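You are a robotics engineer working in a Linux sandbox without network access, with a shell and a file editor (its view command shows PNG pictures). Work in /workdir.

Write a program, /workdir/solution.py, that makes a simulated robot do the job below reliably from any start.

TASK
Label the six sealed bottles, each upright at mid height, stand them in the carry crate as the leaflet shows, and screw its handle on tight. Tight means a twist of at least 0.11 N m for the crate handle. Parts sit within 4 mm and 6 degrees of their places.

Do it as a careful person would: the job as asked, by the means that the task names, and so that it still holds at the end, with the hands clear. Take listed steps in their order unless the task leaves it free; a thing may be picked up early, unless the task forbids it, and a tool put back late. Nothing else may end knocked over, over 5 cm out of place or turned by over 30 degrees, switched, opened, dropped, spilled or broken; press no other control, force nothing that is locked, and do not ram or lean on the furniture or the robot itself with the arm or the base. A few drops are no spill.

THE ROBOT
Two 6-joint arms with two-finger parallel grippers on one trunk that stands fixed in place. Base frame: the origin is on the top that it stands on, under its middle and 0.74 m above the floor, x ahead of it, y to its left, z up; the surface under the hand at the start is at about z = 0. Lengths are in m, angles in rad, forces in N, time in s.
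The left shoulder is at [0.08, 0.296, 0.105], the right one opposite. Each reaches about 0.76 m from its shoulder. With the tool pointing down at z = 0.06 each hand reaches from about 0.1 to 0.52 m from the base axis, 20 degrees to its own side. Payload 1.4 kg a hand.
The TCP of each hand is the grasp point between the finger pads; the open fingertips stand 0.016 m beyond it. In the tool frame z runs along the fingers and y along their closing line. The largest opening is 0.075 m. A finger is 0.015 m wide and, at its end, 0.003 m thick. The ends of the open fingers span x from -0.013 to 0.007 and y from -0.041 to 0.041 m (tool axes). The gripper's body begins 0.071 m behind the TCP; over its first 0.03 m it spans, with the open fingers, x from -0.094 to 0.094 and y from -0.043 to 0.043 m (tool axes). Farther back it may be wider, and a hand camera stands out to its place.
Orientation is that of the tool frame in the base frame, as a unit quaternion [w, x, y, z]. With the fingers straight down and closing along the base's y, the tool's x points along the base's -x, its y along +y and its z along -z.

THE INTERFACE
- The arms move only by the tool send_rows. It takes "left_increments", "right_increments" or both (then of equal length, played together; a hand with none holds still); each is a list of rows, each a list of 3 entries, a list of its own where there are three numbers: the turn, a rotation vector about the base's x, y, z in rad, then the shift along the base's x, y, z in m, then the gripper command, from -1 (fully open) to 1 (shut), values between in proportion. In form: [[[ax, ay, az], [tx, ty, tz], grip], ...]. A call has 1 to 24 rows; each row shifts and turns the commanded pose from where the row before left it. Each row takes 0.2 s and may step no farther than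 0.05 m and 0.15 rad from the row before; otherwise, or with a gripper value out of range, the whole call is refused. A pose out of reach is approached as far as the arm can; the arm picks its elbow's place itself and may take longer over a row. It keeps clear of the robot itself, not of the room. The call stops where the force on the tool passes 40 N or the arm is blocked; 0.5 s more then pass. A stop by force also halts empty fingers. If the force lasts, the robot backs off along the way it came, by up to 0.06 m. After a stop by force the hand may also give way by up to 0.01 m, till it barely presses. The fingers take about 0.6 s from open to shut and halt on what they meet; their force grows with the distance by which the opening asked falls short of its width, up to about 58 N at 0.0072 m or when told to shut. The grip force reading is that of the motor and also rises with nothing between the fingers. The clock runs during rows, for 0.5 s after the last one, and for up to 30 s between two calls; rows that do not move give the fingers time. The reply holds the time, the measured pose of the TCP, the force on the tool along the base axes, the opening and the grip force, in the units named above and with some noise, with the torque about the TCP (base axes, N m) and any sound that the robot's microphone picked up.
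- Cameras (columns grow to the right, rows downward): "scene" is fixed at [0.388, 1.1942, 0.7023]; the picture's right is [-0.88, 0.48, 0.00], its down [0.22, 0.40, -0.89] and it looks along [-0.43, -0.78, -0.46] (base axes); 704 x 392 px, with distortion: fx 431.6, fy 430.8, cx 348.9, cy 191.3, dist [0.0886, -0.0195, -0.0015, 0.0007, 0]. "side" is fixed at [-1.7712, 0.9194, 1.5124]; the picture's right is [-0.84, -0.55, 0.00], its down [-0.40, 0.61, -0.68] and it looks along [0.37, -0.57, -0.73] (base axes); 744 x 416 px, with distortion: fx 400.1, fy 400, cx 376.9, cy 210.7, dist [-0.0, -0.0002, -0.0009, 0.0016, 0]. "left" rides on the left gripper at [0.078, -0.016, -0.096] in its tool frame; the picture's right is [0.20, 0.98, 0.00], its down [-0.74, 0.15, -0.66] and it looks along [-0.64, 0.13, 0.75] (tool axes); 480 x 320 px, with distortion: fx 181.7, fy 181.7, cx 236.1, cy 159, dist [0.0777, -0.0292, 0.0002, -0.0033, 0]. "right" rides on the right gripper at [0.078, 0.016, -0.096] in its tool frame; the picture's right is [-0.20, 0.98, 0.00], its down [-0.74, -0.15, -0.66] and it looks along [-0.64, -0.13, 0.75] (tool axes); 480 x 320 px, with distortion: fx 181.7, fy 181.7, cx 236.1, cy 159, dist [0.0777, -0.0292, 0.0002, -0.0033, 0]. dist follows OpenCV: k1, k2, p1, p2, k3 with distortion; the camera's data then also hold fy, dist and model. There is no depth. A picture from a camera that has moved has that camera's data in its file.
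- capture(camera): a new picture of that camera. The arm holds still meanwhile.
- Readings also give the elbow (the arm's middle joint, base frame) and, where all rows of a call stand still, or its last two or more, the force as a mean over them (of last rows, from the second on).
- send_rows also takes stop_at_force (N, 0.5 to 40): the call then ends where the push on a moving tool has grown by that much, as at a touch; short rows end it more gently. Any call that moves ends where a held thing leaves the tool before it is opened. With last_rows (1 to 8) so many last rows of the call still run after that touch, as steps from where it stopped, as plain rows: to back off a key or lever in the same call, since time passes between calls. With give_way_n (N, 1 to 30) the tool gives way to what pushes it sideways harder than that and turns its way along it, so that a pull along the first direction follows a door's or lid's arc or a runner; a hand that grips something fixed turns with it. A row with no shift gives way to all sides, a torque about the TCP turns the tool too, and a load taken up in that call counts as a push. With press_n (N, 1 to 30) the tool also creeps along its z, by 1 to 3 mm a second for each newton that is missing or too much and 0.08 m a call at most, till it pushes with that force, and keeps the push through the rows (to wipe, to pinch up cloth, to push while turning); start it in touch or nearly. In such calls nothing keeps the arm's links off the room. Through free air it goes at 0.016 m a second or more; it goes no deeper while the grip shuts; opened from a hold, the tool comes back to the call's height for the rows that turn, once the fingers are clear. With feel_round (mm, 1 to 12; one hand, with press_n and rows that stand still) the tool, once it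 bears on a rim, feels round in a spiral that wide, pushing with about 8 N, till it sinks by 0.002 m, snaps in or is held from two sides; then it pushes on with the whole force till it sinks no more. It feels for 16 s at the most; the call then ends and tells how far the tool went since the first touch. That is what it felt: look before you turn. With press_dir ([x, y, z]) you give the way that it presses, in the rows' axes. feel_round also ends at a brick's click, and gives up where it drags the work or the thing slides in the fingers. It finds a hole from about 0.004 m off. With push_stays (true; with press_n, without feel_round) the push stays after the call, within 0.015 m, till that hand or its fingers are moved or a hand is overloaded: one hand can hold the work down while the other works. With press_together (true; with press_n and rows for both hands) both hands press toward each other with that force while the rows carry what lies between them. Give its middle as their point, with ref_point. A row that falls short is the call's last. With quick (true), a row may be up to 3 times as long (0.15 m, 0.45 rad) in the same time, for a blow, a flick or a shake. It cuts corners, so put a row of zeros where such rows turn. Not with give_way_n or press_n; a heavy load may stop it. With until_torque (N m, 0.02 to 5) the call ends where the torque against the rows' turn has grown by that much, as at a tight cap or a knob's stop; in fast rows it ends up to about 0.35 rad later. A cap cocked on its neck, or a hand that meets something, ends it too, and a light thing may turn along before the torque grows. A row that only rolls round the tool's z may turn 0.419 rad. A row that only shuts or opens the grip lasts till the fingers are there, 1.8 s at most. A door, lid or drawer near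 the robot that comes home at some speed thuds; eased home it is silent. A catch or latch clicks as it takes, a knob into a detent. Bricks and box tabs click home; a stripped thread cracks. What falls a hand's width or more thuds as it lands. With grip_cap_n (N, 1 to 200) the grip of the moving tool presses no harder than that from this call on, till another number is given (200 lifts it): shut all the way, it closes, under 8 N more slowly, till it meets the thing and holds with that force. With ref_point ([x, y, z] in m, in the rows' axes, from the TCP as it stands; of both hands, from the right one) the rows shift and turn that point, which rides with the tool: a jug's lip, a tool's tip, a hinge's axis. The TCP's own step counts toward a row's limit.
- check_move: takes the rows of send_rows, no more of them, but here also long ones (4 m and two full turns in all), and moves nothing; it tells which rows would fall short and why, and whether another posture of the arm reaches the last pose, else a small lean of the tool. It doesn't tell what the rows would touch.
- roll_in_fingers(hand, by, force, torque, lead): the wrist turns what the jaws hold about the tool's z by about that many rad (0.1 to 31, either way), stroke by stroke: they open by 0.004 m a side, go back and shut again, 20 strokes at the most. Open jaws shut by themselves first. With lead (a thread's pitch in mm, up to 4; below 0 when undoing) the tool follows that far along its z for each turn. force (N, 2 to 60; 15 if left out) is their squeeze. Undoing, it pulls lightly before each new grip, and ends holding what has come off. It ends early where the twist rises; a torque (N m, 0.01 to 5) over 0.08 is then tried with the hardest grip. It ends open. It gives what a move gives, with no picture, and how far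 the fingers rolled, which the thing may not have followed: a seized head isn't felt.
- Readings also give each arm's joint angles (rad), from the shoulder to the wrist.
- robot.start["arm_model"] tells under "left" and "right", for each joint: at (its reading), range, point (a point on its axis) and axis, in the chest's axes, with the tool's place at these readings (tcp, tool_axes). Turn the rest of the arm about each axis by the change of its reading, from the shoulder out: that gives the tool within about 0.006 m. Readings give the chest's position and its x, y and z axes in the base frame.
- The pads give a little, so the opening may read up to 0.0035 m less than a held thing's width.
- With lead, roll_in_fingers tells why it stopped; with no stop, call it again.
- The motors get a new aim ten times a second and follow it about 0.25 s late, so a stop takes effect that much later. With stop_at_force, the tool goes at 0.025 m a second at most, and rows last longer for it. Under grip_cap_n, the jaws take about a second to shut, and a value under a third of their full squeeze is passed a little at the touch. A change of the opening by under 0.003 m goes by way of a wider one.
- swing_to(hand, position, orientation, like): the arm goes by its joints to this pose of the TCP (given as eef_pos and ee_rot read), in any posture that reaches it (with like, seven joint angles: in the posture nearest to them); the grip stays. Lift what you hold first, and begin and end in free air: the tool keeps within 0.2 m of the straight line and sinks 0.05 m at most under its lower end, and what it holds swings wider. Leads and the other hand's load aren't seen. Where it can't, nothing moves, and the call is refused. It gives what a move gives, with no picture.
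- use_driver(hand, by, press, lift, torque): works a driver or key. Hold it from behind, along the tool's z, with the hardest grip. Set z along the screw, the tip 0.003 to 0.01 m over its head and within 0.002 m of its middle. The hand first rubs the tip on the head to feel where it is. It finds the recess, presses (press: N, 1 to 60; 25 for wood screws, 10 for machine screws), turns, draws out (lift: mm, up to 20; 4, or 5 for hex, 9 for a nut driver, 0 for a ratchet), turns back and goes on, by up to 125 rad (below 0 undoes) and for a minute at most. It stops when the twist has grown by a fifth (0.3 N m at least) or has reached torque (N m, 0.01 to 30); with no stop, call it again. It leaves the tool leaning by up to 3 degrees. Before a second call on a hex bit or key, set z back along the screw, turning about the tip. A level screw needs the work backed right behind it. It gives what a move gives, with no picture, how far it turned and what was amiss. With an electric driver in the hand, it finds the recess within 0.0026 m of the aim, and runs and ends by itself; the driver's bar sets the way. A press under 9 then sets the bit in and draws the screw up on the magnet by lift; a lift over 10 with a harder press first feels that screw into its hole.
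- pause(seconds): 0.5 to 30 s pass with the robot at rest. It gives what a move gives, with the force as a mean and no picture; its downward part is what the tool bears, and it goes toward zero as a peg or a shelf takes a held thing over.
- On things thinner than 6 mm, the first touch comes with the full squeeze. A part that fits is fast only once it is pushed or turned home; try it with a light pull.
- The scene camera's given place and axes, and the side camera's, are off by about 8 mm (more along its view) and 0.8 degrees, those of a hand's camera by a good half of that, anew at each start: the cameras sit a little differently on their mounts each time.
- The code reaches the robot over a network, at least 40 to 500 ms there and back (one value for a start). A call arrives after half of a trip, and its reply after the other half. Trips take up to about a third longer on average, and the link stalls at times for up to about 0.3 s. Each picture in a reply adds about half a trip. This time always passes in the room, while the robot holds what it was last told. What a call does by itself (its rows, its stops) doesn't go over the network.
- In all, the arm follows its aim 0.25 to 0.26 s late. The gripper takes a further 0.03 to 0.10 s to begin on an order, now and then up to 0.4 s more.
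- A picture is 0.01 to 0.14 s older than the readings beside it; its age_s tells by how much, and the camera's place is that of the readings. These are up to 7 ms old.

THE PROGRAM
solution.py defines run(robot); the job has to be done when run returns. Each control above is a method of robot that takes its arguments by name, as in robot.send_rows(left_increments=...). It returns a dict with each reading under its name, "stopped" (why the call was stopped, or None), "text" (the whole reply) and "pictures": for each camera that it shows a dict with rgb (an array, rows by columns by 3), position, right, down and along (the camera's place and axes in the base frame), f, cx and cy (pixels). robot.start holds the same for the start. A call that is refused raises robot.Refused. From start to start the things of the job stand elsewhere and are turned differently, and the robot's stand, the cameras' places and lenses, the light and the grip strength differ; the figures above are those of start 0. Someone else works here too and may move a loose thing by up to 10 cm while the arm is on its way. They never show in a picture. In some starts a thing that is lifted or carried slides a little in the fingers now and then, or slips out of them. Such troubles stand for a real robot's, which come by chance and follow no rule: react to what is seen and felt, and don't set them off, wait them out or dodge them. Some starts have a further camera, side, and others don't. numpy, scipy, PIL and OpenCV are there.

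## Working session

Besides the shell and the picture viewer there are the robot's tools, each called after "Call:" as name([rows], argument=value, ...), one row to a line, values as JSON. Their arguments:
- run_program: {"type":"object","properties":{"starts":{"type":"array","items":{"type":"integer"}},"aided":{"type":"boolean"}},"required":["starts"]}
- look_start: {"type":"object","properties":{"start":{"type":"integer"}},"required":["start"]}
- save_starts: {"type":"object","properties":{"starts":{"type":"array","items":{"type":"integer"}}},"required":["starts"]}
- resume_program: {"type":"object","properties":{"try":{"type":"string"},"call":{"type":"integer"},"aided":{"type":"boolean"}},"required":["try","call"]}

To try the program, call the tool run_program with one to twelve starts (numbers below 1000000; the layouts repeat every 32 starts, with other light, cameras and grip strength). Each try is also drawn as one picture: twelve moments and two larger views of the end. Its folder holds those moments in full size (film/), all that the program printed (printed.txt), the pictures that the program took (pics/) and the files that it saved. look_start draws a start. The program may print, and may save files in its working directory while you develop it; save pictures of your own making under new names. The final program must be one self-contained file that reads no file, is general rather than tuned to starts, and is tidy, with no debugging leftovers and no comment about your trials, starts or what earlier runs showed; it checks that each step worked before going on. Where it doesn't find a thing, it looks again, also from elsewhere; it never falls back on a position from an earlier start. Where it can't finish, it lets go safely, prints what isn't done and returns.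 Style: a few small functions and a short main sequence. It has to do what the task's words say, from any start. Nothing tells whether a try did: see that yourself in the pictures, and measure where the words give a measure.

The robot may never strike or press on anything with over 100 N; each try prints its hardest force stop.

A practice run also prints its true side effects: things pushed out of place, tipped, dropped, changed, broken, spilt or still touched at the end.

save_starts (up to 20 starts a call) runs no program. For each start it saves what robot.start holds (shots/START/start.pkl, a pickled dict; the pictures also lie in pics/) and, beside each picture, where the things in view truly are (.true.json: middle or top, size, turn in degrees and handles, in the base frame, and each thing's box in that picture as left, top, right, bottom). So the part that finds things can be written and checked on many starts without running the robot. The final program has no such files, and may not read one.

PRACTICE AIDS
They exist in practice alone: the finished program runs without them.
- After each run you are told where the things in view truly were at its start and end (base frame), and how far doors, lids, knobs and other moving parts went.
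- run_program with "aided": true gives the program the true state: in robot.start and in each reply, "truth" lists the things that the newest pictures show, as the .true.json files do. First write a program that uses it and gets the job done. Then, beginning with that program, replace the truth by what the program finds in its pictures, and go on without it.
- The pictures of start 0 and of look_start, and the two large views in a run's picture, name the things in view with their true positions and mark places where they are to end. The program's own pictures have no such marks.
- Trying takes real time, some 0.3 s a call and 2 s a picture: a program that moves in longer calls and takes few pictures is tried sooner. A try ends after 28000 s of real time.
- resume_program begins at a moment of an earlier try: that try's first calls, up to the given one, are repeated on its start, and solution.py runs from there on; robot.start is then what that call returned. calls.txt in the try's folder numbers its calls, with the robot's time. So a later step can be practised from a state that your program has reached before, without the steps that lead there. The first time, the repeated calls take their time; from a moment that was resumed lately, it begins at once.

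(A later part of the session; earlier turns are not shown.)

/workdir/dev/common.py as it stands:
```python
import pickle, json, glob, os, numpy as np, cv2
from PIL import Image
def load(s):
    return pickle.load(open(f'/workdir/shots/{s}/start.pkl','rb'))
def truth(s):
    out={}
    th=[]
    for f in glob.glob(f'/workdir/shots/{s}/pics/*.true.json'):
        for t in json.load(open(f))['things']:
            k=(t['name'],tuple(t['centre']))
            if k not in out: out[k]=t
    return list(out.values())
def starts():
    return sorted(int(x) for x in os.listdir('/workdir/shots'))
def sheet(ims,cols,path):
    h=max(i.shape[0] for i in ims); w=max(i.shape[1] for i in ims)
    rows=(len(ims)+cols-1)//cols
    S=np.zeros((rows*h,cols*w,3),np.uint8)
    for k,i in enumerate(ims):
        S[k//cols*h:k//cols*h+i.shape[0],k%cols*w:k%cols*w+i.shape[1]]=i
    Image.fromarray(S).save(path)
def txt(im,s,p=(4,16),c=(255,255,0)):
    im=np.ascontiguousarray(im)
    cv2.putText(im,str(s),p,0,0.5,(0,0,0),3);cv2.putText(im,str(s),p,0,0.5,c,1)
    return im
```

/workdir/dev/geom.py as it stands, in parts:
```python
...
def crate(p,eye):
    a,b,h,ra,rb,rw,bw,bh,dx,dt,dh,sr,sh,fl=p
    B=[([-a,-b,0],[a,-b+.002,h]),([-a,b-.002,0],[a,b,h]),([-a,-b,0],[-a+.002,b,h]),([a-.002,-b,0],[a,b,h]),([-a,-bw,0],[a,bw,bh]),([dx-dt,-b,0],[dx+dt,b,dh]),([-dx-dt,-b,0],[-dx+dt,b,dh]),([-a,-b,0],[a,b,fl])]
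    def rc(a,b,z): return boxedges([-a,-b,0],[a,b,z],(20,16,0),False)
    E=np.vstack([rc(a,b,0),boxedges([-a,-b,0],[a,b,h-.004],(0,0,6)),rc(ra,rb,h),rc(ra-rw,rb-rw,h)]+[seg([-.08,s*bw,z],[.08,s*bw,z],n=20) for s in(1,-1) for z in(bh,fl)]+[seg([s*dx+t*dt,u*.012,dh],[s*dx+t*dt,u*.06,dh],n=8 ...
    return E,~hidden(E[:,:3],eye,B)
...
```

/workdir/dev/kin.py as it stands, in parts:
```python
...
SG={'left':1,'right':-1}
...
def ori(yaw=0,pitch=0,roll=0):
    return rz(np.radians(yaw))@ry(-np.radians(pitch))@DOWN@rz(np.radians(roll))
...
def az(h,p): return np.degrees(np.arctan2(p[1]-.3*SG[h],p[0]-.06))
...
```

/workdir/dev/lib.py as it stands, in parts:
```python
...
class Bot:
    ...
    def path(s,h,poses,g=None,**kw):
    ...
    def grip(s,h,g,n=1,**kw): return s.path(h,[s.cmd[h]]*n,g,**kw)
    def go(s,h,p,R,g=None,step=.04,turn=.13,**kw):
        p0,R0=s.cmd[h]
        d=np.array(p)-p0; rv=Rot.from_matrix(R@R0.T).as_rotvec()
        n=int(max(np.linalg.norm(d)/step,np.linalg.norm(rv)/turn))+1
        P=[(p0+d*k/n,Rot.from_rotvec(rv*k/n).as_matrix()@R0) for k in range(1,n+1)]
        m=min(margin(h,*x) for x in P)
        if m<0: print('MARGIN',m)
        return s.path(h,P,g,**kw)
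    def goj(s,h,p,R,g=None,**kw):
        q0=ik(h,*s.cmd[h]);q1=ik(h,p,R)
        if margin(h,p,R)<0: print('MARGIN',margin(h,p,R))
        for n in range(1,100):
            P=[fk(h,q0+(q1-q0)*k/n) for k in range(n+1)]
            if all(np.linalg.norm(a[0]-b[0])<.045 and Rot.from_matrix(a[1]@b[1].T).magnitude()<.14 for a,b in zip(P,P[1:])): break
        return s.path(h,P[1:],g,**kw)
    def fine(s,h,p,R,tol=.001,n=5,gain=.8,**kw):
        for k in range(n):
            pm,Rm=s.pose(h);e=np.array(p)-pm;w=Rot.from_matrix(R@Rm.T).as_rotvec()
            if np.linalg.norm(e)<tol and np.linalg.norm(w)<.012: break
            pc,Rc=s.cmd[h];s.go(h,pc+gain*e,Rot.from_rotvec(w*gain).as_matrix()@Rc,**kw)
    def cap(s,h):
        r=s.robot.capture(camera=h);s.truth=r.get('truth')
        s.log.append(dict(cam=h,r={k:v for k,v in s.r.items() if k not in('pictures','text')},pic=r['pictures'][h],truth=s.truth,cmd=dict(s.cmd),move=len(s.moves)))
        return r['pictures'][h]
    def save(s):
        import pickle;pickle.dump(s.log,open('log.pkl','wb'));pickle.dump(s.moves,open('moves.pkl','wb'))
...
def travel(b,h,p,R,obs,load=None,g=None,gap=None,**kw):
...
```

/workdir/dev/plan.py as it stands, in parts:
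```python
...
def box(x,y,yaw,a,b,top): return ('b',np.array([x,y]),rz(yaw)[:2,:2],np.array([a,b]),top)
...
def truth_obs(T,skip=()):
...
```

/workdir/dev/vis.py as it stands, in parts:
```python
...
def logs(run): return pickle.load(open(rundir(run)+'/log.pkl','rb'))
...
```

```bash
cd /workdir
cd dev; python3 - <<'E'
from common import *
from kin import *
for s in starts():
    T=truth(s);g=lambda n:[t for t in T if t['name']==n]
    lb=g('sticky label');c=g('carry crate');h=g('crate handle');b=g('sealed bottle')
    r=lambda t,h='left':np.hypot(t['centre'][0]-.06,t['centre'][1]-.3*SG[h])
    o=f"{s:2d} lab n{len(lb)} "
    if lb: m=np.mean([t['centre'] for t in lb],0);o+=f"({m[0]:.2f},{m[1]:5.2f}) yaw{lb[0]['yaw']%360-180:4.0f} rL {min(map(r,lb)):.2f}-{max(map(r,lb)):.2f}"
    if c: o+=f" | crate r{r(c[0]):.2f} az{az('left',c[0]['centre']):4.0f} yaw{c[0]['yaw']:5.0f}"
    if h: o+=f" | handle r{r(h[0]):.2f} az{az('left',h[0]['centre']):4.0f} yaw{h[0]['yaw']:5.0f}"
    o+=" | "+' '.join(f"{r(t):.2f}/{az('left',t['centre']):.0f}" for t in sorted(b,key=r))
    o+=str([(t['name'],t['centre'][:2],t['yaw']) for t in T if 'cradle' in t['name']] or '')
    print(o)
E
```

```text
 0 lab n5 (0.21,-0.13) yaw   7 rL 0.41-0.52 | crate r0.40 az -37 yaw  -92 | handle r0.56 az -53 yaw  -59 | 0.16/-109 0.17/-41 0.23/16 0.24/-25 0.40/-5 0.41/9
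 1 lab n6 (0.31,-0.01) yaw -14 rL 0.34-0.46 | crate r0.38 az -17 yaw   86 | handle r0.51 az -39 yaw  -86 | 0.14/82 0.16/37 0.27/9 0.31/40 0.39/14 0.53/19
 2 lab n6 (0.29, 0.15) yaw  13 rL 0.22-0.34 | crate r0.39 az  20 yaw  -88 | handle r0.40 az -18 yaw -123 | 0.32/46 0.39/64 0.43/42 0.47/71 0.47/55 0.57/46
 3 lab n6 (0.24, 0.18) yaw  18 rL 0.15-0.28 | crate r0.36 az  14 yaw -153 | handle r0.41 az -18 yaw -115 | 0.18/63 0.38/43 0.38/60 0.49/50 0.50/33 0.61/38
 4 lab n6 (0.28, 0.14) yaw  22 rL 0.21-0.34 | crate r0.35 az  14 yaw -113 | handle r0.40 az -14 yaw  -80 | 0.24/71 0.30/50 0.41/40 0.46/62 0.55/34 0.56/45
 5 lab n6 (0.27,-0.02) yaw  -5 rL 0.32-0.45 | crate r0.35 az -19 yaw  -97 | handle r0.49 az -42 yaw  -64 | 0.15/42 0.24/28 0.26/7 0.36/48 0.38/6 0.40/20
 6 lab n6 (0.31,-0.07) yaw  -9 rL 0.38-0.51 | crate r0.37 az -23 yaw  111 | handle r0.48 az -38 yaw  -90 | 0.15/17 0.26/68 0.27/12 0.36/11 0.39/22 0.52/24
 7 lab n6 (0.29, 0.10) yaw -36 rL 0.27-0.35 | crate r0.36 az   2 yaw -169 | handle r0.44 az -17 yaw  -66 | 0.13/52 0.19/82 0.31/48 0.33/28 0.41/21 0.54/35
 8 lab n6 (0.30,-0.02) yaw -22 rL 0.34-0.46 | crate r0.36 az -14 yaw  -84 | handle r0.48 az -36 yaw  -98 | 0.16/41 0.22/20 0.24/93 0.32/28 0.39/16 0.51/29
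 9 lab n1 (0.34,-0.09) yaw  -8 rL 0.48-0.48 | crate r0.39 az -19 yaw  -86 | handle r0.50 az -37 yaw -103 | 0.11/10 0.25/9 0.30/49 0.36/35 0.38/6 0.48/25
10 lab n5 (0.30, 0.14) yaw -10 rL 0.24-0.34 | crate r0.36 az   7 yaw  -18 | handle r0.43 az -18 yaw -106 | 0.22/78 0.31/51 0.35/39 0.41/58 0.47/30 0.59/43
11 lab n6 (0.20, 0.05) yaw   6 rL 0.22-0.35 | crate r0.30 az  -3 yaw  -70 | handle r0.37 az -40 yaw  -82 | 0.16/61 0.27/35 0.29/72 0.36/48 0.40/35 0.50/40
12 lab n6 (0.28,-0.01) yaw -13 rL 0.32-0.44 | crate r0.38 az -15 yaw  -78 | handle r0.46 az -33 yaw  -86 | 0.10/9 0.20/18 0.31/38 0.35/8 0.38/25 0.43/7
13 lab n6 (0.17,-0.07) yaw -11 rL 0.33-0.46 | crate r0.37 az -34 yaw   91 | handle r0.46 az -55 yaw -100 | 0.11/20 0.19/23 0.21/54 0.28/4 0.28/39 0.33/23
14 lab n6 (0.25, 0.17) yaw  -6 rL 0.18-0.29 | crate r0.37 az   9 yaw  -85 | handle r0.34 az -22 yaw  -64 | 0.28/70 0.32/46 0.38/61 0.48/62 0.48/37 0.57/44
15 lab n6 (0.14, 0.05) yaw -14 rL 0.20-0.32 | crate r0.31 az -17 yaw -162 | handle r0.43 az -33 yaw  -88 | 0.17/45 0.26/16 0.29/40 0.32/66 0.35/24 0.44/40
17 lab n6 (0.29,-0.07) yaw  -7 rL 0.37-0.50 | crate r0.37 az -19 yaw   71 | handle r0.52 az -41 yaw -107 | 0.19/19 0.22/69 0.29/44 0.31/11 0.41/33 0.41/19
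18 lab n6 (0.22, 0.09) yaw -24 rL 0.21-0.32 | crate r0.35 az   3 yaw -177 | handle r0.38 az -26 yaw  -76 | 0.25/43 0.30/60 0.33/30 0.39/50 0.44/27 0.53/28
19 lab n6 (0.19,-0.07) yaw  17 rL 0.34-0.45 | crate r0.36 az -29 yaw  -98 | handle r0.47 az -43 yaw -101 | 0.18/53 0.20/-9 0.23/18 0.26/-6 0.34/19 0.35/3
20 lab n6 (0.33, 0.14) yaw  -1 rL 0.26-0.37 | crate r0.36 az   7 yaw  161 | handle r0.42 az -18 yaw -101 | 0.15/50 0.31/75 0.37/56 0.39/37 0.48/57 0.53/36
21 lab n6 (0.26, 0.01) yaw   0 rL 0.29-0.42 | crate r0.35 az -11 yaw  -74 | handle r0.47 az -38 yaw  -71 | 0.19/44 0.27/23 0.27/57 0.36/38 0.38/18 0.51/27
22 lab n6 (0.23, 0.16) yaw  23 rL 0.16-0.28 | crate r0.36 az   9 yaw    9 | handle r0.33 az -14 yaw  -64 | 0.28/53 0.38/40 0.41/80 0.42/27 0.44/58 0.56/40
23 lab n3 (0.28,-0.23) yaw   5 rL 0.55-0.60 | crate r0.43 az -48 yaw  179 | handle r0.58 az -54 yaw  -98 | 0.16/-41 0.19/-81 0.23/14 0.23/-25 0.33/-23 0.35/-8
24 lab n6 (0.27, 0.13) yaw  -9 rL 0.21-0.32 | crate r0.35 az  13 yaw    2 | handle r0.40 az -20 yaw -119 | 0.23/71 0.29/52 0.31/93 0.37/70 0.44/42 0.62/38
25 lab n6 (0.29, 0.13) yaw   3 rL 0.23-0.35 | crate r0.34 az  10 yaw   77 | handle r0.41 az -19 yaw  -71 | 0.20/60 0.37/46 0.42/65 0.45/36 0.45/53 0.51/46
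26 lab n6 (0.30, 0.15) yaw  14 rL 0.22-0.34 | crate r0.34 az  12 yaw -100 | handle r0.40 az -19 yaw  -74 | 0.16/50 0.30/47 0.37/62 0.38/38 0.43/53 0.46/42
27 lab n6 (0.26,-0.01) yaw -10 rL 0.31-0.43 | crate r0.38 az -11 yaw  -77 | handle r0.47 az -31 yaw  -62 | 0.10/15 0.22/84 0.27/17 0.28/45 0.40/43 0.44/17
28 lab n6 (0.28,-0.01) yaw  -3 rL 0.31-0.44 | crate r0.36 az -12 yaw  -65 | handle r0.49 az -33 yaw -104 | 0.17/30 0.25/21 0.25/62 0.34/15 0.41/14 0.44/28
29 lab n6 (0.19, 0.02) yaw   0 rL 0.25-0.38 | crate r0.35 az -15 yaw  -85 | handle r0.43 az -42 yaw  -76 | 0.12/11 0.18/45 0.26/14 0.29/41 0.38/16 0.42/26
30 lab n6 (0.25,-0.01) yaw   5 rL 0.30-0.42 | crate r0.27 az  -9 yaw  -91 | handle r0.49 az -31 yaw -112 | 0.15/32 0.24/74 0.26/23 0.27/56 0.34/40 0.35/21
31 lab n6 (0.18,-0.03) yaw  27 rL 0.29-0.41 | crate r0.28 az -26 yaw    0 | handle r0.43 az -51 yaw  -91 | 0.13/66 0.18/17 0.19/89 0.31/44 0.33/34 0.38/24
48 lab n1 (0.24,-0.10) yaw  23 rL 0.44-0.44 | crate r0.38 az -18 yaw  -88 | handle r0.46 az -38 yaw -102 | 0.13/63 0.18/10 0.24/41 0.30/13 0.43/17 0.52/24
```

```bash
cd /workdir
cat > solution.py <<'E'
import sys; sys.path.insert(0,'/workdir/dev')
from lib import *
L='left'
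def tr(b,at,h='right'):
    b.cap(h);o=[t for t in b.truth if t['name']=='sealed bottle' and np.linalg.norm(np.array(t['centre'][:2])-at)<.075 or 'cradle' in t['name']]
    print('   TRUTH',[(t['name'][-6:],t['centre'],t['yaw'],t['tilt'],t['foot_top_z']) for t in o])
def run(robot):
    b=Bot(robot);T=list(robot.start['truth']);obs=truth_obs(T)+[box(.203,.045,0,.036,.075,.035)]
    b.quiet=True
    b.goj('right',[.33,-.27,.22],ori(20,30));b.goj('right',[.36,-.08,.17],ori(110,25,20))
    B=np.array([.188,.19,.149]);R=ori(-60,30)
    travel(b,L,B+[0,0,.05],R,obs);b.fine(L,B+[0,0,.04],R);b.cap(L)
    b.go(L,b.cmd[L][0]-[0,0,.04],b.cmd[L][1],step=.02);b.fine(L,B,R);b.quiet=False;b.cap(L);tr(b,B[:2])
    b.grip(L,1,2,grip_cap_n=12);tr(b,B[:2])
    b.go(L,b.cmd[L][0]+[0,0,.055],b.cmd[L][1],step=.015);tr(b,B[:2]);b.cap(L)
    C=np.array([.203,.045+.063,.037])
    def arc(a,pitch,up=0): a=np.radians(a);return C+.149*np.array([0,-np.sin(a),np.cos(a)])+[0,0,up],ori(-90,pitch)
    b.go(L,*arc(0,30,.025),step=.02);tr(b,C[:2])
    b.go(L,*arc(15,15,.015),step=.02);b.fine(L,*arc(15,15,.012),n=2);tr(b,C[:2]);b.cap(L)
    b.save()
E
```

```text
(no output)
```

Call:
run_program(starts=[0], aided=true)

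```text
start 0: the program ran to its end; ended at 26 s after 23 calls; force stops 0; side effects: six bottle is still touched; picture: runs/017_start0/film.png
truly, at the start (base frame, m): carry crate middle [0.377, 0.058, 0.031], turned -92.0 degrees; sealed bottle middle [0.188, 0.19, 0.079], turned -57.0 degrees; sticky label middle [0.18, -0.088, 0.042], turned -173.0 degrees; sealed bottle middle [0.275, 0.202, 0.079], turned 50.0 degrees; sticky label middle [0.186, -0.143, 0.042], turned -173.0 degrees; sealed bottle middle [0.456, 0.264, 0.079], turned 102.0 degrees; sticky label middle [0.193, -0.198, 0.042], turned -173.0 degrees; sealed bottle middle [0.009, 0.148, 0.079], turned 95.0 degrees; sticky label middle [0.245, -0.081, 0.042], turned -173.0 degrees; sealed bottle middle [0.284, 0.363, 0.079], turned 7.0 degrees; sticky label middle [0.252, -0.135, 0.042], turned -173.0 degrees; sealed bottle middle [0.46, 0.366, 0.079], turned 98.0 degrees; crate handle middle [0.394, -0.15, 0.088], turned -59.0 degrees; funnel lid middle [0.386, -0.363, 0.013], turned -90.0 degrees; funnel lid middle [0.298, -0.363, 0.013], turned -90.0 degrees; filling funnel middle [0.386, -0.453, 0.041], turned -90.0 degrees
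truly, at the end (base frame, m): carry crate middle [0.377, 0.058, 0.031], turned -92.0 degrees; sealed bottle middle [0.206, 0.087, 0.126], turned -86.0 degrees; sticky label middle [0.18, -0.088, 0.042], turned -173.0 degrees; sealed bottle middle [0.275, 0.202, 0.079], turned 50.0 degrees; sealed bottle middle [0.456, 0.264, 0.079], turned 102.0 degrees; sticky label middle [0.193, -0.198, 0.042], turned -173.0 degrees; sealed bottle middle [0.009, 0.148, 0.079], turned 95.0 degrees; sticky label middle [0.245, -0.081, 0.042], turned -173.0 degrees; sealed bottle middle [0.284, 0.363, 0.079], turned 7.0 degrees; sticky label middle [0.252, -0.135, 0.042], turned -173.0 degrees; sealed bottle middle [0.46, 0.366, 0.079], turned 98.0 degrees; sticky label middle [0.258, -0.19, 0.042], turned -173.0 degrees; crate handle middle [0.394, -0.15, 0.088], turned -59.0 degrees; handle stand middle [0.394, -0.15, 0.02], turned -59.0 degrees; bottle cradle middle [0.203, 0.045, 0.018], turned -90.0 degrees; leaflet middle [0.567, -0.031, 0.133], turned -93.0 degrees
   TRUTH [('bottle', [0.188, 0.19, 0.079], -57.0, 0, [0.0, 0.157]), ('cradle', [0.203, 0.045, 0.018], -90.0, 0, [0.0, 0.036])]
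  t18.4 [0.1888 0.1888 0.1481] e [-0.9 -0.6  0.6] [-0.1  0.2 -0.1] F [-1.3, -0.6, 1.3] M [0.03, 0.0, 0.03] gap 0.0326 14.8  
   TRUTH [('bottle', [0.19, 0.191, 0.079], -57.0, 1, [0.0, 0.158]), ('cradle', [0.203, 0.045, 0.018], -90.0, 0, [0.0, 0.036])]
  t20.3 [0.1874 0.1926 0.1965] e [-2.3  3.2 -6. ] [0.8 1.1 0. ] F [-2.4, -0.4, -4.9] M [-0.01, -0.05, 0.04] gap 0.0326 14.6  
   TRUTH [('bottle', [0.187, 0.195, 0.127], -57.0, 2, [0.048, 0.207])]
  t22.7 [0.2018 0.1149 0.2048] e [-1.2  6.9 -6.2] [1.5 0.8 1. ] F [-2.2, 2.2, -5.6] M [-0.05, -0.04, 0.06] gap 0.0326 14.8  
   TRUTH [('bottle', [0.203, 0.121, 0.136], -86.0, 4, [0.055, 0.216]), ('cradle', [0.203, 0.045, 0.018], -90.0, 0, [0.0, 0.036])]
  t24.4 [0.2032 0.0706 0.193 ] e [ 0.2  1.2 -2.9] [-0.3  0.6 -0.1] F [-2.3, 3.6, -5.9] M [-0.13, -0.06, -0.01] gap 0.0323 13.6  
  t25.4 [0.2025 0.0694 0.193 ] e [-0.3  0.9 -2.9] [-0.   0.6 -0.4] F [-1.3, 2.5, -4.9] M [-0.05, 0.03, -0.02] gap 0.0323 13.8  
   TRUTH [('bottle', [0.206, 0.087, 0.126], -86.0, 12, [0.043, 0.208]), ('cradle', [0.203, 0.045, 0.018], -90.0, 0, [0.0, 0.036])]
```

```bash
cd /workdir; cat > solution.py <<'E'
import sys; sys.path.insert(0,'/workdir/dev')
from lib import *
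L='left'
def tr(b,at,h='right'):
    b.cap(h);o=[t for t in b.truth if t['name']=='sealed bottle' and np.linalg.norm(np.array(t['centre'][:2])-at)<.075 or 'cradle' in t['name']]
    print('   TRUTH',[(t['name'][-6:],t['centre'],t['yaw'],t['tilt'],t['foot_top_z']) for t in o])
def run(robot):
    b=Bot(robot);b.g[L]=1
    C=np.array([.203,.045+.063,.037])+[-.002,-.003,0]
    def arc(a,pitch,up=0): a=np.radians(a);return C+.149*np.array([0,-np.sin(a),np.cos(a)])+[0,0,up],ori(-90,pitch)
    for a,p,u in[(25,5,.01),(35,0,0),(50,0,-.003),(65,0,-.003),(80,0,-.003),(90,0,-.003)]:
        b.go(L,*arc(a,p,u),step=.008);tr(b,C[:2]-[0,.04])
    b.cap(L);b.grip(L,-.3,2);tr(b,C[:2]-[0,.04]);b.go(L,b.cmd[L][0]+[0,0,.05],b.cmd[L][1]);tr(b,C[:2]-[0,.04]);b.cap(L)
    b.save()
E
```

```text
(no output)
```

Call:
resume_program(try="017_start0", call=23, aided=true)

```text
start 0: the program ran to its end; ended at 43 s after 18 calls; force stops 0; side effects: none; picture: runs/018_start0/film.png
truly, at the start (base frame, m): carry crate middle [0.377, 0.058, 0.031], turned -92.0 degrees; sealed bottle middle [0.188, 0.19, 0.079], turned -57.0 degrees; sticky label middle [0.18, -0.088, 0.042], turned -173.0 degrees; sealed bottle middle [0.275, 0.202, 0.079], turned 50.0 degrees; sticky label middle [0.186, -0.143, 0.042], turned -173.0 degrees; sealed bottle middle [0.456, 0.264, 0.079], turned 102.0 degrees; sticky label middle [0.193, -0.198, 0.042], turned -173.0 degrees; sealed bottle middle [0.009, 0.148, 0.079], turned 95.0 degrees; sticky label middle [0.245, -0.081, 0.042], turned -173.0 degrees; sealed bottle middle [0.284, 0.363, 0.079], turned 7.0 degrees; sticky label middle [0.252, -0.135, 0.042], turned -173.0 degrees; sealed bottle middle [0.46, 0.366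, 0.079], turned 98.0 degrees; crate handle middle [0.394, -0.15, 0.088], turned -59.0 degrees; funnel lid middle [0.386, -0.363, 0.013], turned -90.0 degrees; funnel lid middle [0.298, -0.363, 0.013], turned -90.0 degrees; filling funnel middle [0.386, -0.453, 0.041], turned -90.0 degrees
truly, at the end (base frame, m): carry crate middle [0.377, 0.058, 0.031], turned -92.0 degrees; sealed bottle middle [0.203, 0.014, 0.043], turned -14.0 degrees; sticky label middle [0.18, -0.088, 0.042], turned -173.0 degrees; sealed bottle middle [0.275, 0.202, 0.079], turned 50.0 degrees; sticky label middle [0.186, -0.143, 0.042], turned -173.0 degrees; sealed bottle middle [0.456, 0.264, 0.079], turned 102.0 degrees; sticky label middle [0.193, -0.198, 0.042], turned -173.0 degrees; sealed bottle middle [0.009, 0.148, 0.079], turned 95.0 degrees; sticky label middle [0.216, -0.086, 0.016], turned 5.0 degrees; sealed bottle middle [0.284, 0.363, 0.079], turned 7.0 degrees; sticky label middle [0.252, -0.135, 0.042], turned -173.0 degrees; sealed bottle middle [0.46, 0.366, 0.079], turned 98.0 degrees; sticky label middle [0.258, -0.19, 0.042], turned -173.0 degrees; crate handle middle [0.394, -0.15, 0.088], turned -59.0 degrees; label rack middle [0.219, -0.139, 0.023], turned -83.0 degrees; bottle cradle middle [0.203, 0.046, 0.018], turned -90.0 degrees
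  t27.0 [0.2014 0.0398 0.182 ] e [ 0.4 -2.2 -0. ] [-0.5 -0.2 -0.1] F [-2.0, 4.0, -5.7] M [-0.08, 0.0, -0.04] gap 0.0326 13.3  
   TRUTH [('bottle', [0.207, 0.063, 0.117], -85.0, 19, [0.034, 0.2]), ('cradle', [0.203, 0.045, 0.018], -90.0, 0, [0.0, 0.036])]
  t29.1 [0.2006 0.0165 0.1595] e [-0.4 -3.   0.4] [-0.8 -0.2 -0.2] F [-0.8, 3.2, -4.2] M [-0.08, 0.04, 0.01] gap 0.0322 12.3  
   TRUTH [('bottle', [0.209, 0.031, 0.092], -82.0, 11, [0.009, 0.175]), ('cradle', [0.203, 0.045, 0.018], -90.0, 0, [0.0, 0.036])]
  t31.4 [ 0.1987 -0.0032  0.1527] e [-2.3  5.9 22.9] [-1.3 -1.1 -0.3] F [-1.1, 2.1, 7.0] M [0.09, 0.08, 0.01] gap 0.0322 12.9  
   TRUTH [('bottle', [0.207, 0.021, 0.089], -81.0, 19, [0.005, 0.173]), ('cradle', [0.203, 0.045, 0.018], -90.0, 0, [0.0, 0.036])]
  t33.5 [ 0.2002 -0.0463  0.1063] e [ -0.8 -16.3   9.3] [-4.1 -1.1 -0.1] F [0.2, -2.3, 0.3] M [-0.06, 0.02, -0.01] gap 0.0324 13.6  
   TRUTH [('bottle', [0.208, 0.008, 0.068], -64.0, 58, [0.0, 0.136]), ('cradle', [0.203, 0.045, 0.018], -90.0, 0, [0.0, 0.036])]
  t35.5 [ 0.201  -0.0513  0.0705] e [ 0.  -9.6 10.6] [-2.8 -0.8 -0.2] F [0.4, 0.4, 1.1] M [0.05, 0.08, -0.02] gap 0.0321 12.9  
   TRUTH [('bottle', [0.209, 0.012, 0.05], -51.0, 75, [0.002, 0.098]), ('cradle', [0.203, 0.045, 0.018], -90.0, 0, [0.0, 0.036])]
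  t37.4 [ 0.1978 -0.0516  0.0497] e [-3.2 -7.6 15.7] [-2.4 -0.6  0.2] F [0.4, -3.8, 3.3] M [0.14, 0.07, 0.05] gap 0.0321 12.9  
   TRUTH [('bottle', [0.203, 0.014, 0.043], -14.0, 87, [0.009, 0.077]), ('cradle', [0.203, 0.046, 0.018], -90.0, 0, [0.0, 0.036])]
  t40.2 [ 0.202  -0.0521  0.0516] e [ 1.  -8.1 17.6] [-2.6 -1.6  0.6] F [1.4, 0.6, 0.4] M [-0.05, 0.04, 0.07] gap 0.0469 0.0  
   TRUTH [('bottle', [0.203, 0.014, 0.043], -14.0, 87, [0.009, 0.077]), ('cradle', [0.203, 0.046, 0.018], -90.0, 0, [0.0, 0.036])]
  t41.7 [ 0.2024 -0.046   0.0803] e [ 1.4 -2.  -3.7] [ 0.4 -0.6  0.5] F [-1.5, 1.7, -2.7] M [-0.05, -0.07, 0.06] gap 0.048 0.0  
   TRUTH [('bottle', [0.203, 0.014, 0.043], -14.0, 87, [0.009, 0.077]), ('cradle', [0.203, 0.046, 0.018], -90.0, 0, [0.0, 0.036])]
```

```bash
cd /workdir/dev; ls ../runs/017_start0/pics ../runs/018_start0/pics | grep png | tr '\n' ' '; python3 - <<'E'
from vis import *
A=logs('017');B=logs('018')
ims=[l['pic']['rgb'][::-1,::-1] for l in A if l['cam']=='left']+[B[k]['pic']['rgb'][::-1,::-1] for k in(0,2,5,6,9)]
sheet([cv2.resize(i,None,fx=1.3,fy=1.3) for i in ims],3,'../tmp/v.png')
E
```

```text
000_left.png 000_right.png 000_scene.png 000_side.png 007_left.png 013_left.png 014_right.png 017_right.png 019_right.png 020_left.png 022_right.png 026_right.png 027_left.png 028_left.png 030_right.png 033_right.png 035_right.png 037_right.png 040_right.png 042_right.png 043_left.png 045_right.png 048_right.png 049_left.png 
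```

View /workdir/tmp/v.png

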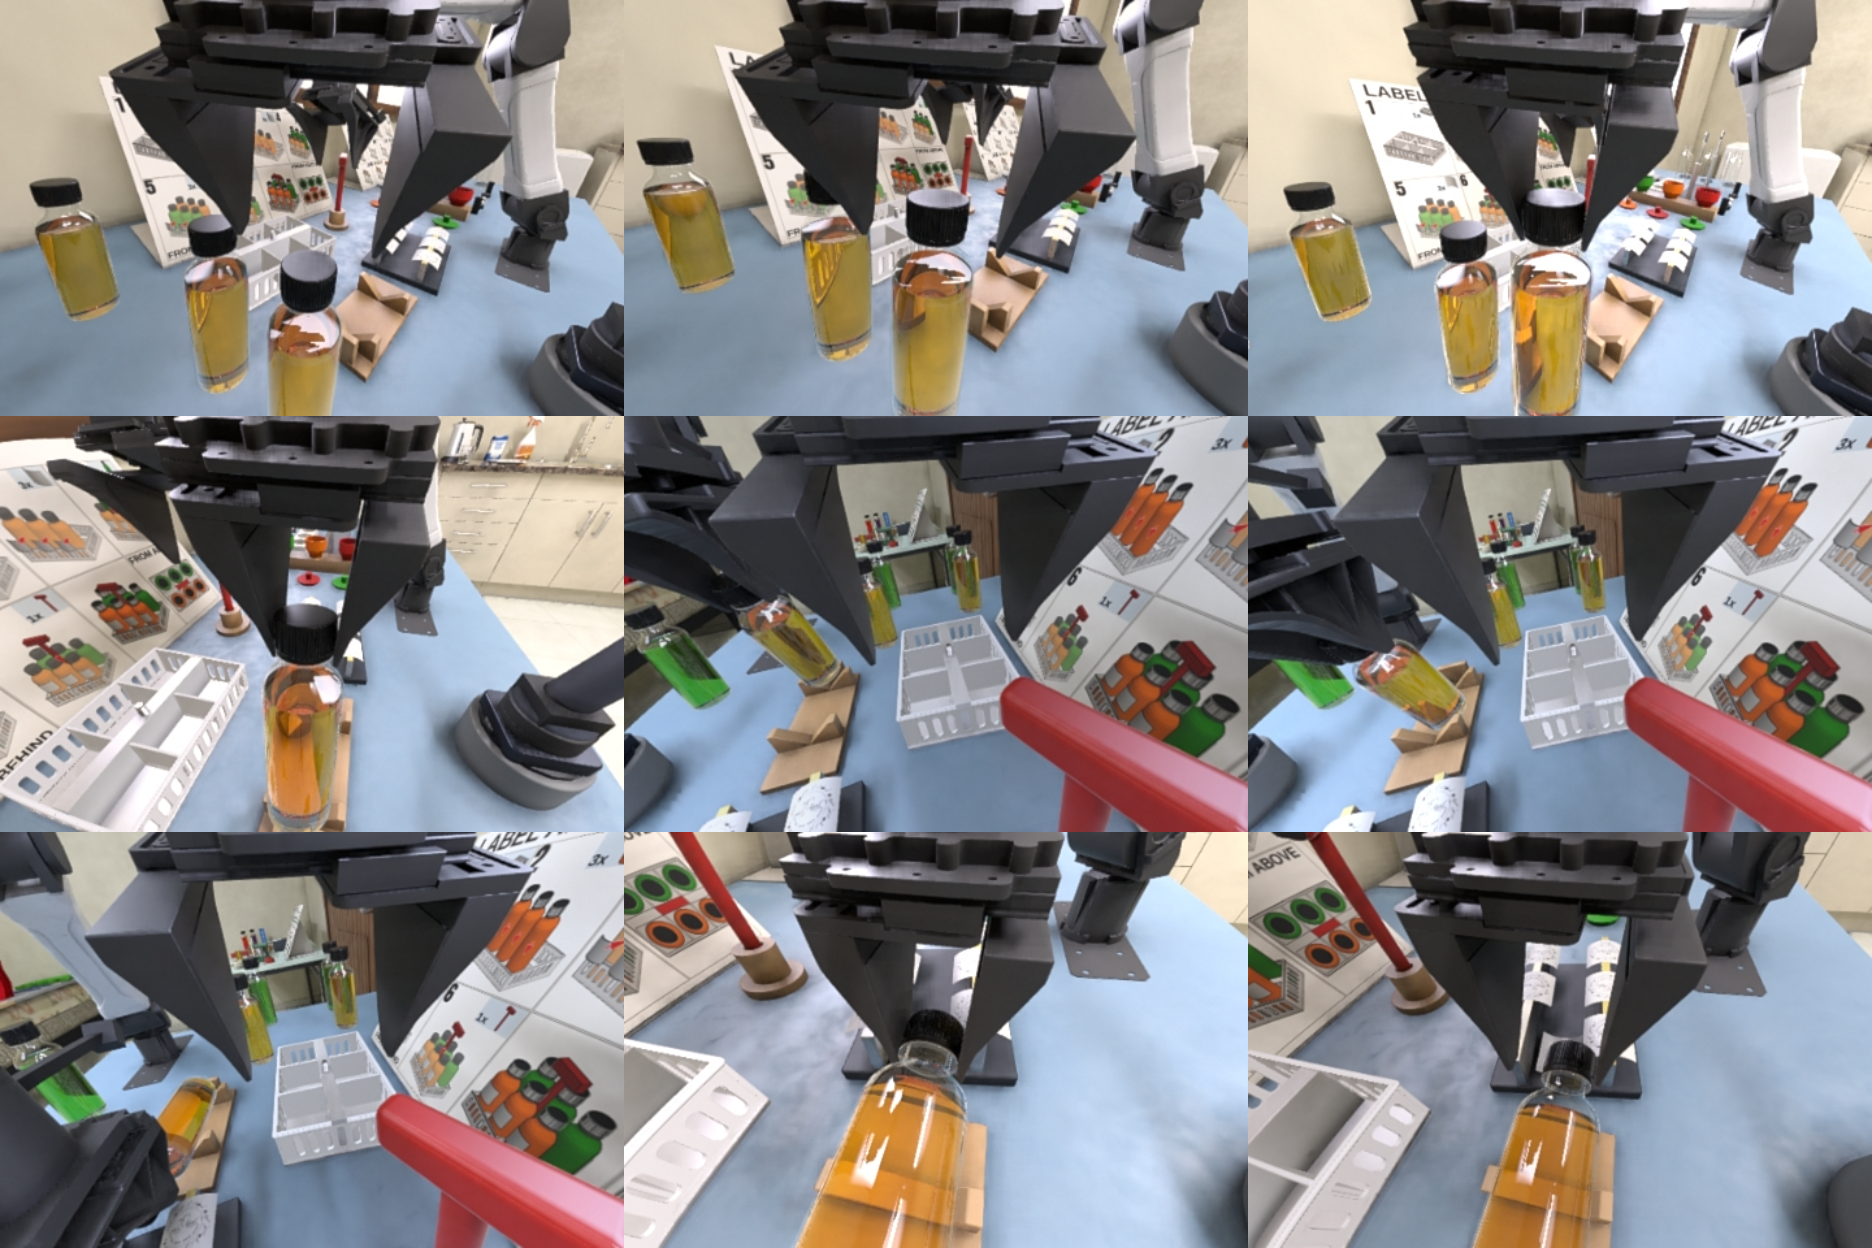

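```bash
cd /workdir; sed -n 9,16p runs/017_start0/calls.txt;  cat > solution.py <<'E'
import sys; sys.path.insert(0,'/workdir/dev')
from lib import *
L='left'
def tr(b,at,h='right'):
    b.cap(h);o=[t for t in b.truth if t['name']=='sealed bottle' and np.linalg.norm(np.array(t['centre'][:2])-at)<.075 or 'cradle' in t['name']]
    print('   TRUTH',[(t['name'][-6:],t['centre'],t['yaw'],t['tilt'],t['foot_top_z']) for t in o])
def run(robot):
    b=Bot(robot);b.g[L]=1;b.quiet=True
    b.go('right',[.36,-.05,.2],ori(115,30,20))
    b.grip(L,1,1,grip_cap_n=200)
    b.go(L,b.cmd[L][0]+[0,0,.06],b.cmd[L][1],step=.015)
    C=np.array([.203,.045+.066,.036])+[-.002,-.003,0]
    def arc(a,pitch,up=0): a=np.radians(a);return C+.149*np.array([0,-np.sin(a),np.cos(a)])+[0,0,up],ori(-90,pitch)
    b.go(L,*arc(0,30,.025),step=.02);tr(b,C[:2])
    b.go(L,*arc(20,10,.015),step=.02);b.fine(L,*arc(20,10,.012),n=2);b.quiet=False;tr(b,C[:2]);b.cap(L)
    b.go(L,*arc(20,10,-.004),step=.004);tr(b,C[:2])
    b.grip(L,1,1,grip_cap_n=12);tr(b,C[:2])
    for a,p,u in[(35,10,-.006),(50,10,-.006),(65,10,-.006),(80,10,-.006),(90,10,-.004)]:
        b.go(L,*arc(a,p,u),step=.008);tr(b,C[:2]-[0,.04])
    b.cap(L);b.grip(L,-.15,2);tr(b,C[:2]-[0,.04]);b.go(L,b.cmd[L][0]+[0,0,.05],b.cmd[L][1]);tr(b,C[:2]-[0,.04]);b.cap(L)
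    b.save()
E
```

```text
9 12.8 s send_rows
10 13.8 s send_rows
11 14.0 s capture
12 14.3 s capture
13 18.4 s send_rows
14 18.6 s capture
15 20.3 s send_rows
16 20.5 s capture
```

Call:
resume_program(try="017_start0", call=13, aided=true)

```text
start 0: the program ran to its end; ended at 47 s after 30 calls; force stops 0; side effects: none; picture: runs/019_start0/film.png
truly, at the start (base frame, m): carry crate middle [0.377, 0.058, 0.031], turned -92.0 degrees; sealed bottle middle [0.188, 0.19, 0.079], turned -57.0 degrees; sticky label middle [0.18, -0.088, 0.042], turned -173.0 degrees; sealed bottle middle [0.275, 0.202, 0.079], turned 50.0 degrees; sticky label middle [0.186, -0.143, 0.042], turned -173.0 degrees; sealed bottle middle [0.456, 0.264, 0.079], turned 102.0 degrees; sticky label middle [0.193, -0.198, 0.042], turned -173.0 degrees; sealed bottle middle [0.009, 0.148, 0.079], turned 95.0 degrees; sticky label middle [0.245, -0.081, 0.042], turned -173.0 degrees; sealed bottle middle [0.284, 0.363, 0.079], turned 7.0 degrees; sticky label middle [0.252, -0.135, 0.042], turned -173.0 degrees; sealed bottle middle [0.46, 0.366, 0.079], turned 98.0 degrees; crate handle middle [0.394, -0.15, 0.088], turned -59.0 degrees; funnel lid middle [0.386, -0.363, 0.013], turned -90.0 degrees; funnel lid middle [0.298, -0.363, 0.013], turned -90.0 degrees; filling funnel middle [0.386, -0.453, 0.041], turned -90.0 degrees
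truly, at the end (base frame, m): carry crate middle [0.377, 0.058, 0.031], turned -92.0 degrees; sealed bottle middle [0.203, 0.028, 0.043], turned 0.0 degrees; sticky label middle [0.18, -0.088, 0.042], turned -173.0 degrees; sealed bottle middle [0.275, 0.202, 0.079], turned 50.0 degrees; sticky label middle [0.186, -0.143, 0.042], turned -173.0 degrees; sealed bottle middle [0.456, 0.264, 0.079], turned 102.0 degrees; sticky label middle [0.193, -0.198, 0.042], turned -173.0 degrees; sealed bottle middle [0.009, 0.148, 0.079], turned 95.0 degrees; sticky label middle [0.245, -0.081, 0.042], turned -173.0 degrees; sealed bottle middle [0.284, 0.363, 0.079], turned 7.0 degrees; sticky label middle [0.252, -0.135, 0.042], turned -173.0 degrees; sealed bottle middle [0.46, 0.366, 0.079], turned 98.0 degrees; sticky label middle [0.258, -0.19, 0.042], turned -173.0 degrees; crate handle middle [0.394, -0.15, 0.088], turned -59.0 degrees; bottle cradle middle [0.203, 0.045, 0.018], turned -90.0 degrees; label rack middle [0.219, -0.139, 0.023], turned -83.0 degrees
, [0.203, 0.045, 0.018], -90.0, 0, [0.0, 0.036])]
   TRUTH [('bottle', [0.205, 0.081, 0.123], -84.0, 19, [0.04, 0.206]), ('cradle', [0.203, 0.045, 0.018], -90.0, 0, [0.0, 0.036])]
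  t30.1 [0.2008 0.0576 0.1732] e [-0.2  0.6  1.2] [-0.1  0.3  0.2] F [1.2, -4.2, 4.3] M [0.16, -0.01, 0.02] gap 0.0316 54.4  
   TRUTH [('bottle', [0.204, 0.082, 0.109], -84.0, 19, [0.026, 0.192]), ('cradle', [0.203, 0.045, 0.018], -90.0, 0, [0.0, 0.036])]
  t31.9 [0.201  0.0575 0.1731] e [0.  0.5 1.1] [-0.2  0.5  0.3] F [0.7, -3.0, 3.3] M [0.11, 0.04, 0.0] gap 0.0321 14.4  
   TRUTH [('bottle', [0.204, 0.081, 0.109], -84.0, 19, [0.026, 0.191]), ('cradle', [0.203, 0.045, 0.018], -90.0, 0, [0.0, 0.036])]
  t34.0 [0.1997 0.0242 0.1561] e [-1.3  1.7  4. ] [-1.4  0.2  0.2] F [-0.9, 0.9, -0.3] M [0.11, 0.12, 0.02] gap 0.0321 14.5  
   TRUTH [('bottle', [0.203, 0.062, 0.098], -79.0, 33, [0.016, 0.179]), ('cradle', [0.203, 0.045, 0.018], -90.0, 0, [0.0, 0.036])]
  t36.1 [ 0.1986 -0.0065  0.128 ] e [-2.4 -0.4  2.2] [-1.4  0.9  0.5] F [-2.4, 3.2, -0.7] M [0.09, 0.07, 0.07] gap 0.0321 14.4  
   TRUTH [('bottle', [0.203, 0.047, 0.084], -71.0, 52, [0.012, 0.155]), ('cradle', [0.203, 0.045, 0.018], -90.0, 0, [0.0, 0.036])]
  t38.1 [ 0.1985 -0.0278  0.099 ] e [-2.5 -0.8  6. ] [-1.4  1.2  0.6] F [-1.6, 1.4, 0.4] M [0.18, 0.09, 0.09] gap 0.0325 14.4  
   TRUTH [('bottle', [0.203, 0.035, 0.069], -61.0, 68, [0.012, 0.126]), ('cradle', [0.203, 0.045, 0.018], -90.0, 0, [0.0, 0.036])]
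  t40.2 [ 0.1989 -0.0393  0.0611] e [-2.1 -0.6  5.2] [-1.1  1.1  0.6] F [-0.6, -1.3, -0.1] M [0.07, 0.05, 0.1] gap 0.0325 14.6  
   TRUTH [('bottle', [0.204, 0.028, 0.049], -25.0, 85, [0.013, 0.086]), ('cradle', [0.203, 0.045, 0.018], -90.0, 0, [0.0, 0.036])]
  t41.9 [ 0.1984 -0.0419  0.0419] e [-2.6 -0.9  9.9] [-1.4  1.1  0.5] F [0.3, -1.2, 3.7] M [0.12, 0.09, 0.05] gap 0.0325 14.0  
   TRUTH [('bottle', [0.203, 0.026, 0.044], 24.0, 95, [0.008, 0.081]), ('cradle', [0.203, 0.045, 0.018], -90.0, 0, [0.0, 0.036])]
  t44.7 [ 0.1979 -0.0422  0.0427] e [-3.1 -1.2 10.7] [-1.4  1.3  0.5] F [0.2, 0.2, 0.3] M [0.01, 0.03, -0.04] gap 0.0435 0.0  
   TRUTH [('bottle', [0.203, 0.028, 0.043], 0.0, 90, [0.014, 0.072]), ('cradle', [0.203, 0.045, 0.018], -90.0, 0, [0.0, 0.036])]
  t46.2 [ 0.1998 -0.0384  0.0715] e [ -1.2   2.6 -10.5] [ 0.7  0.9 -0.1] F [-0.4, 1.7, -2.1] M [-0.1, 0.02, -0.04] gap 0.0435 0.1  
   TRUTH [('bottle', [0.203, 0.028, 0.043], 0.0, 90, [0.014, 0.072]), ('cradle', [0.203, 0.045, 0.018], -90.0, 0, [0.0, 0.036])]
```

```bash
cd /workdir
tail -1 runs/019_start0/calls.txt; cat > solution.py <<'E'
import sys; sys.path.insert(0,'/workdir/dev')
from lib import *
L='left'
def tr(b,h=L):
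    b.cap(h);o=[t for t in b.truth if (t['name']=='sealed bottle' and t['tilt']>20) or 'cradle' in t['name'] or t['name']=='sticky label' and t['centre'][0]>.195 and t['centre'][1]>-.1]
    print('   TRUTH',[(t['name'][-6:],t['centre'],t['yaw'],t['tilt'],t['foot_top_z']) for t in o])
def run(robot):
    b=Bot(robot);b.g[L]=-.3;b.quiet=True;off=np.array([-.003,-.003,-.001])
    b.go('right',[.38,-.22,.25],ori(100,40,0))
    P=np.array([.245,-.081,.051])+off;R=ori(-83,5)
    b.go(L,P+[0,0,.03],R);b.fine(L,P+[0,0,.012],R);b.go(L,b.cmd[L][0]-[0,0,.012],b.cmd[L][1]);b.fine(L,P,R,n=3);b.quiet=False;tr(b)
    b.grip(L,1,1,grip_cap_n=5);tr(b)
    b.go(L,b.cmd[L][0]+[0,0,.055],b.cmd[L][1],step=.01);tr(b)
    P=np.array([.203,.0365,.043+.017+.013])+off;R=ori(-90,5)
    b.go(L,P+[0,0,.02],R);b.quiet=True;b.fine(L,P+[0,0,.012],R);b.quiet=False;tr(b)
    for k in range(6):
        b.go(L,b.cmd[L][0]-[0,0,.004],b.cmd[L][1]);tr(b)
    b.save()
E
```

```text
43 46.8 s capture
```

Call:
resume_program(try="019_start0", call=43, aided=true)

```text
start 0: the program ran to its end; ended at 76 s after 35 calls; force stops 0; side effects: six bottle is still touched; six label is still touched; picture: runs/020_start0/film.png
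truly, at the start (base frame, m): carry crate middle [0.377, 0.058, 0.031], turned -92.0 degrees; sealed bottle middle [0.188, 0.19, 0.079], turned -57.0 degrees; sticky label middle [0.18, -0.088, 0.042], turned -173.0 degrees; sealed bottle middle [0.275, 0.202, 0.079], turned 50.0 degrees; sticky label middle [0.186, -0.143, 0.042], turned -173.0 degrees; sealed bottle middle [0.456, 0.264, 0.079], turned 102.0 degrees; sticky label middle [0.193, -0.198, 0.042], turned -173.0 degrees; sealed bottle middle [0.009, 0.148, 0.079], turned 95.0 degrees; sticky label middle [0.245, -0.081, 0.042], turned -173.0 degrees; sealed bottle middle [0.284, 0.363, 0.079], turned 7.0 degrees; sticky label middle [0.252, -0.135, 0.042], turned -173.0 degrees; sealed bottle middle [0.46, 0.366, 0.079], turned 98.0 degrees; crate handle middle [0.394, -0.15, 0.088], turned -59.0 degrees; funnel lid middle [0.386, -0.363, 0.013], turned -90.0 degrees; funnel lid middle [0.298, -0.363, 0.013], turned -90.0 degrees; filling funnel middle [0.386, -0.453, 0.041], turned -90.0 degrees
truly, at the end (base frame, m): carry crate middle [0.377, 0.058, 0.031], turned -92.0 degrees; sealed bottle middle [0.203, 0.028, 0.043], turned 0.0 degrees; sticky label middle [0.18, -0.088, 0.042], turned -173.0 degrees; sealed bottle middle [0.275, 0.202, 0.079], turned 50.0 degrees; sticky label middle [0.186, -0.143, 0.042], turned -173.0 degrees; sealed bottle middle [0.456, 0.264, 0.079], turned 102.0 degrees; sticky label middle [0.193, -0.198, 0.042], turned -173.0 degrees; sealed bottle middle [0.009, 0.148, 0.079], turned 95.0 degrees; sticky label middle [0.203, 0.037, 0.076], turned 180.0 degrees; sealed bottle middle [0.284, 0.363, 0.079], turned 7.0 degrees; sticky label middle [0.252, -0.135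, 0.042], turned -173.0 degrees; sealed bottle middle [0.46, 0.366, 0.079], turned 98.0 degrees; sticky label middle [0.258, -0.19, 0.042], turned -173.0 degrees; crate handle middle [0.394, -0.15, 0.088], turned -59.0 degrees; bottle cradle middle [0.203, 0.045, 0.018], turned -90.0 degrees; handle stand middle [0.394, -0.15, 0.02], turned -59.0 degrees
 -0.0856  0.1115] e [ 2.7 -1.6 11.2] [-1.5 -1.5 -0.1] F [-1.8, 3.2, -1.8] M [-0.06, 0.01, 0.02] gap 0.0368 7.6  
   TRUTH [('bottle', [0.203, 0.028, 0.043], 0.0, 90, [0.014, 0.071]), (' label', [0.247, -0.084, 0.108], -173.0, 2, [0.103, 0.112]), ('cradle', [0.203, 0.045, 0.018], -90.0, 0, [0.0, 0.036])]
  t63.8 [0.2008 0.0315 0.0982] e [ 0.8 -2.   6.2] [ 0.1 -0.4  0.1] F [0.8, -3.4, 2.0] M [0.06, 0.0, 0.01] gap 0.0368 7.3  
   TRUTH [('bottle', [0.203, 0.028, 0.043], 0.0, 90, [0.014, 0.071]), (' label', [0.205, 0.037, 0.081], 179.0, 0, [0.077, 0.085]), ('cradle', [0.203, 0.045, 0.018], -90.0, 0, [0.0, 0.036])]
  t69.7 [0.2    0.0325 0.0822] e [ 3.8 -0.3  8.3] [-0.2 -1.1 -0.4] F [1.8, -1.2, 0.9] M [0.06, -0.01, -0.05] gap 0.0368 7.4  
   TRUTH [('bottle', [0.203, 0.028, 0.043], 0.0, 90, [0.014, 0.071]), (' label', [0.206, 0.036, 0.08], 179.0, 1, [0.075, 0.084]), ('cradle', [0.203, 0.045, 0.018], -90.0, 0, [0.0, 0.036])]
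  t71.0 [0.2003 0.0329 0.0818] e [ 4.1  0.1 11.9] [-0.4 -1.1 -0.1] F [0.7, -1.6, 2.3] M [0.12, 0.0, 0.0] gap 0.0368 7.5  
   TRUTH [('bottle', [0.203, 0.028, 0.043], 0.0, 90, [0.014, 0.071]), (' label', [0.206, 0.036, 0.079], 180.0, 1, [0.075, 0.083]), ('cradle', [0.203, 0.045, 0.018], -90.0, 0, [0.0, 0.036])]
  t72.2 [0.1988 0.0333 0.0802] e [ 2.6  0.5 14.3] [-0.3 -0.7 -0.1] F [0.9, -1.7, 3.3] M [0.08, 0.07, 0.0] gap 0.0368 7.6  
   TRUTH [('bottle', [0.203, 0.028, 0.043], 0.0, 90, [0.014, 0.072]), (' label', [0.204, 0.037, 0.078], 180.0, 1, [0.074, 0.082]), ('cradle', [0.203, 0.045, 0.018], -90.0, 0, [0.0, 0.036])]
  t73.5 [0.1977 0.034  0.0783] e [ 1.5  1.2 16.4] [-0.4 -0.4 -0. ] F [1.2, -2.4, 7.2] M [0.12, 0.05, 0.01] gap 0.0368 7.2  
   TRUTH [('bottle', [0.203, 0.028, 0.043], 0.0, 90, [0.013, 0.072]), (' label', [0.203, 0.037, 0.076], 180.0, 1, [0.072, 0.08]), ('cradle', [0.203, 0.045, 0.018], -90.0, 0, [0.0, 0.036])]
  t74.7 [0.1979 0.034  0.078 ] e [ 1.7  1.2 20.1] [-0.4 -0.4 -0. ] F [0.3, -2.7, 11.9] M [0.16, 0.16, 0.02] gap 0.0369 8.5  
   TRUTH [('bottle', [0.203, 0.028, 0.043], 0.0, 90, [0.013, 0.072]), (' label', [0.203, 0.037, 0.076], 180.0, 1, [0.072, 0.08]), ('cradle', [0.203, 0.045, 0.018], -90.0, 0, [0.0, 0.036])]
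  t76.0 [0.1976 0.0341 0.0778] e [ 1.4  1.3 23.9] [-0.9 -0.7  0. ] F [0.4, -2.7, 11.3] M [0.14, 0.12, -0.02] gap 0.0369 8.3  
   TRUTH [('bottle', [0.203, 0.028, 0.043], 0.0, 90, [0.013, 0.072]), (' label', [0.203, 0.037, 0.076], 180.0, 1, [0.072, 0.08]), ('cradle', [0.203, 0.045, 0.018], -90.0, 0, [0.0, 0.036])]
```

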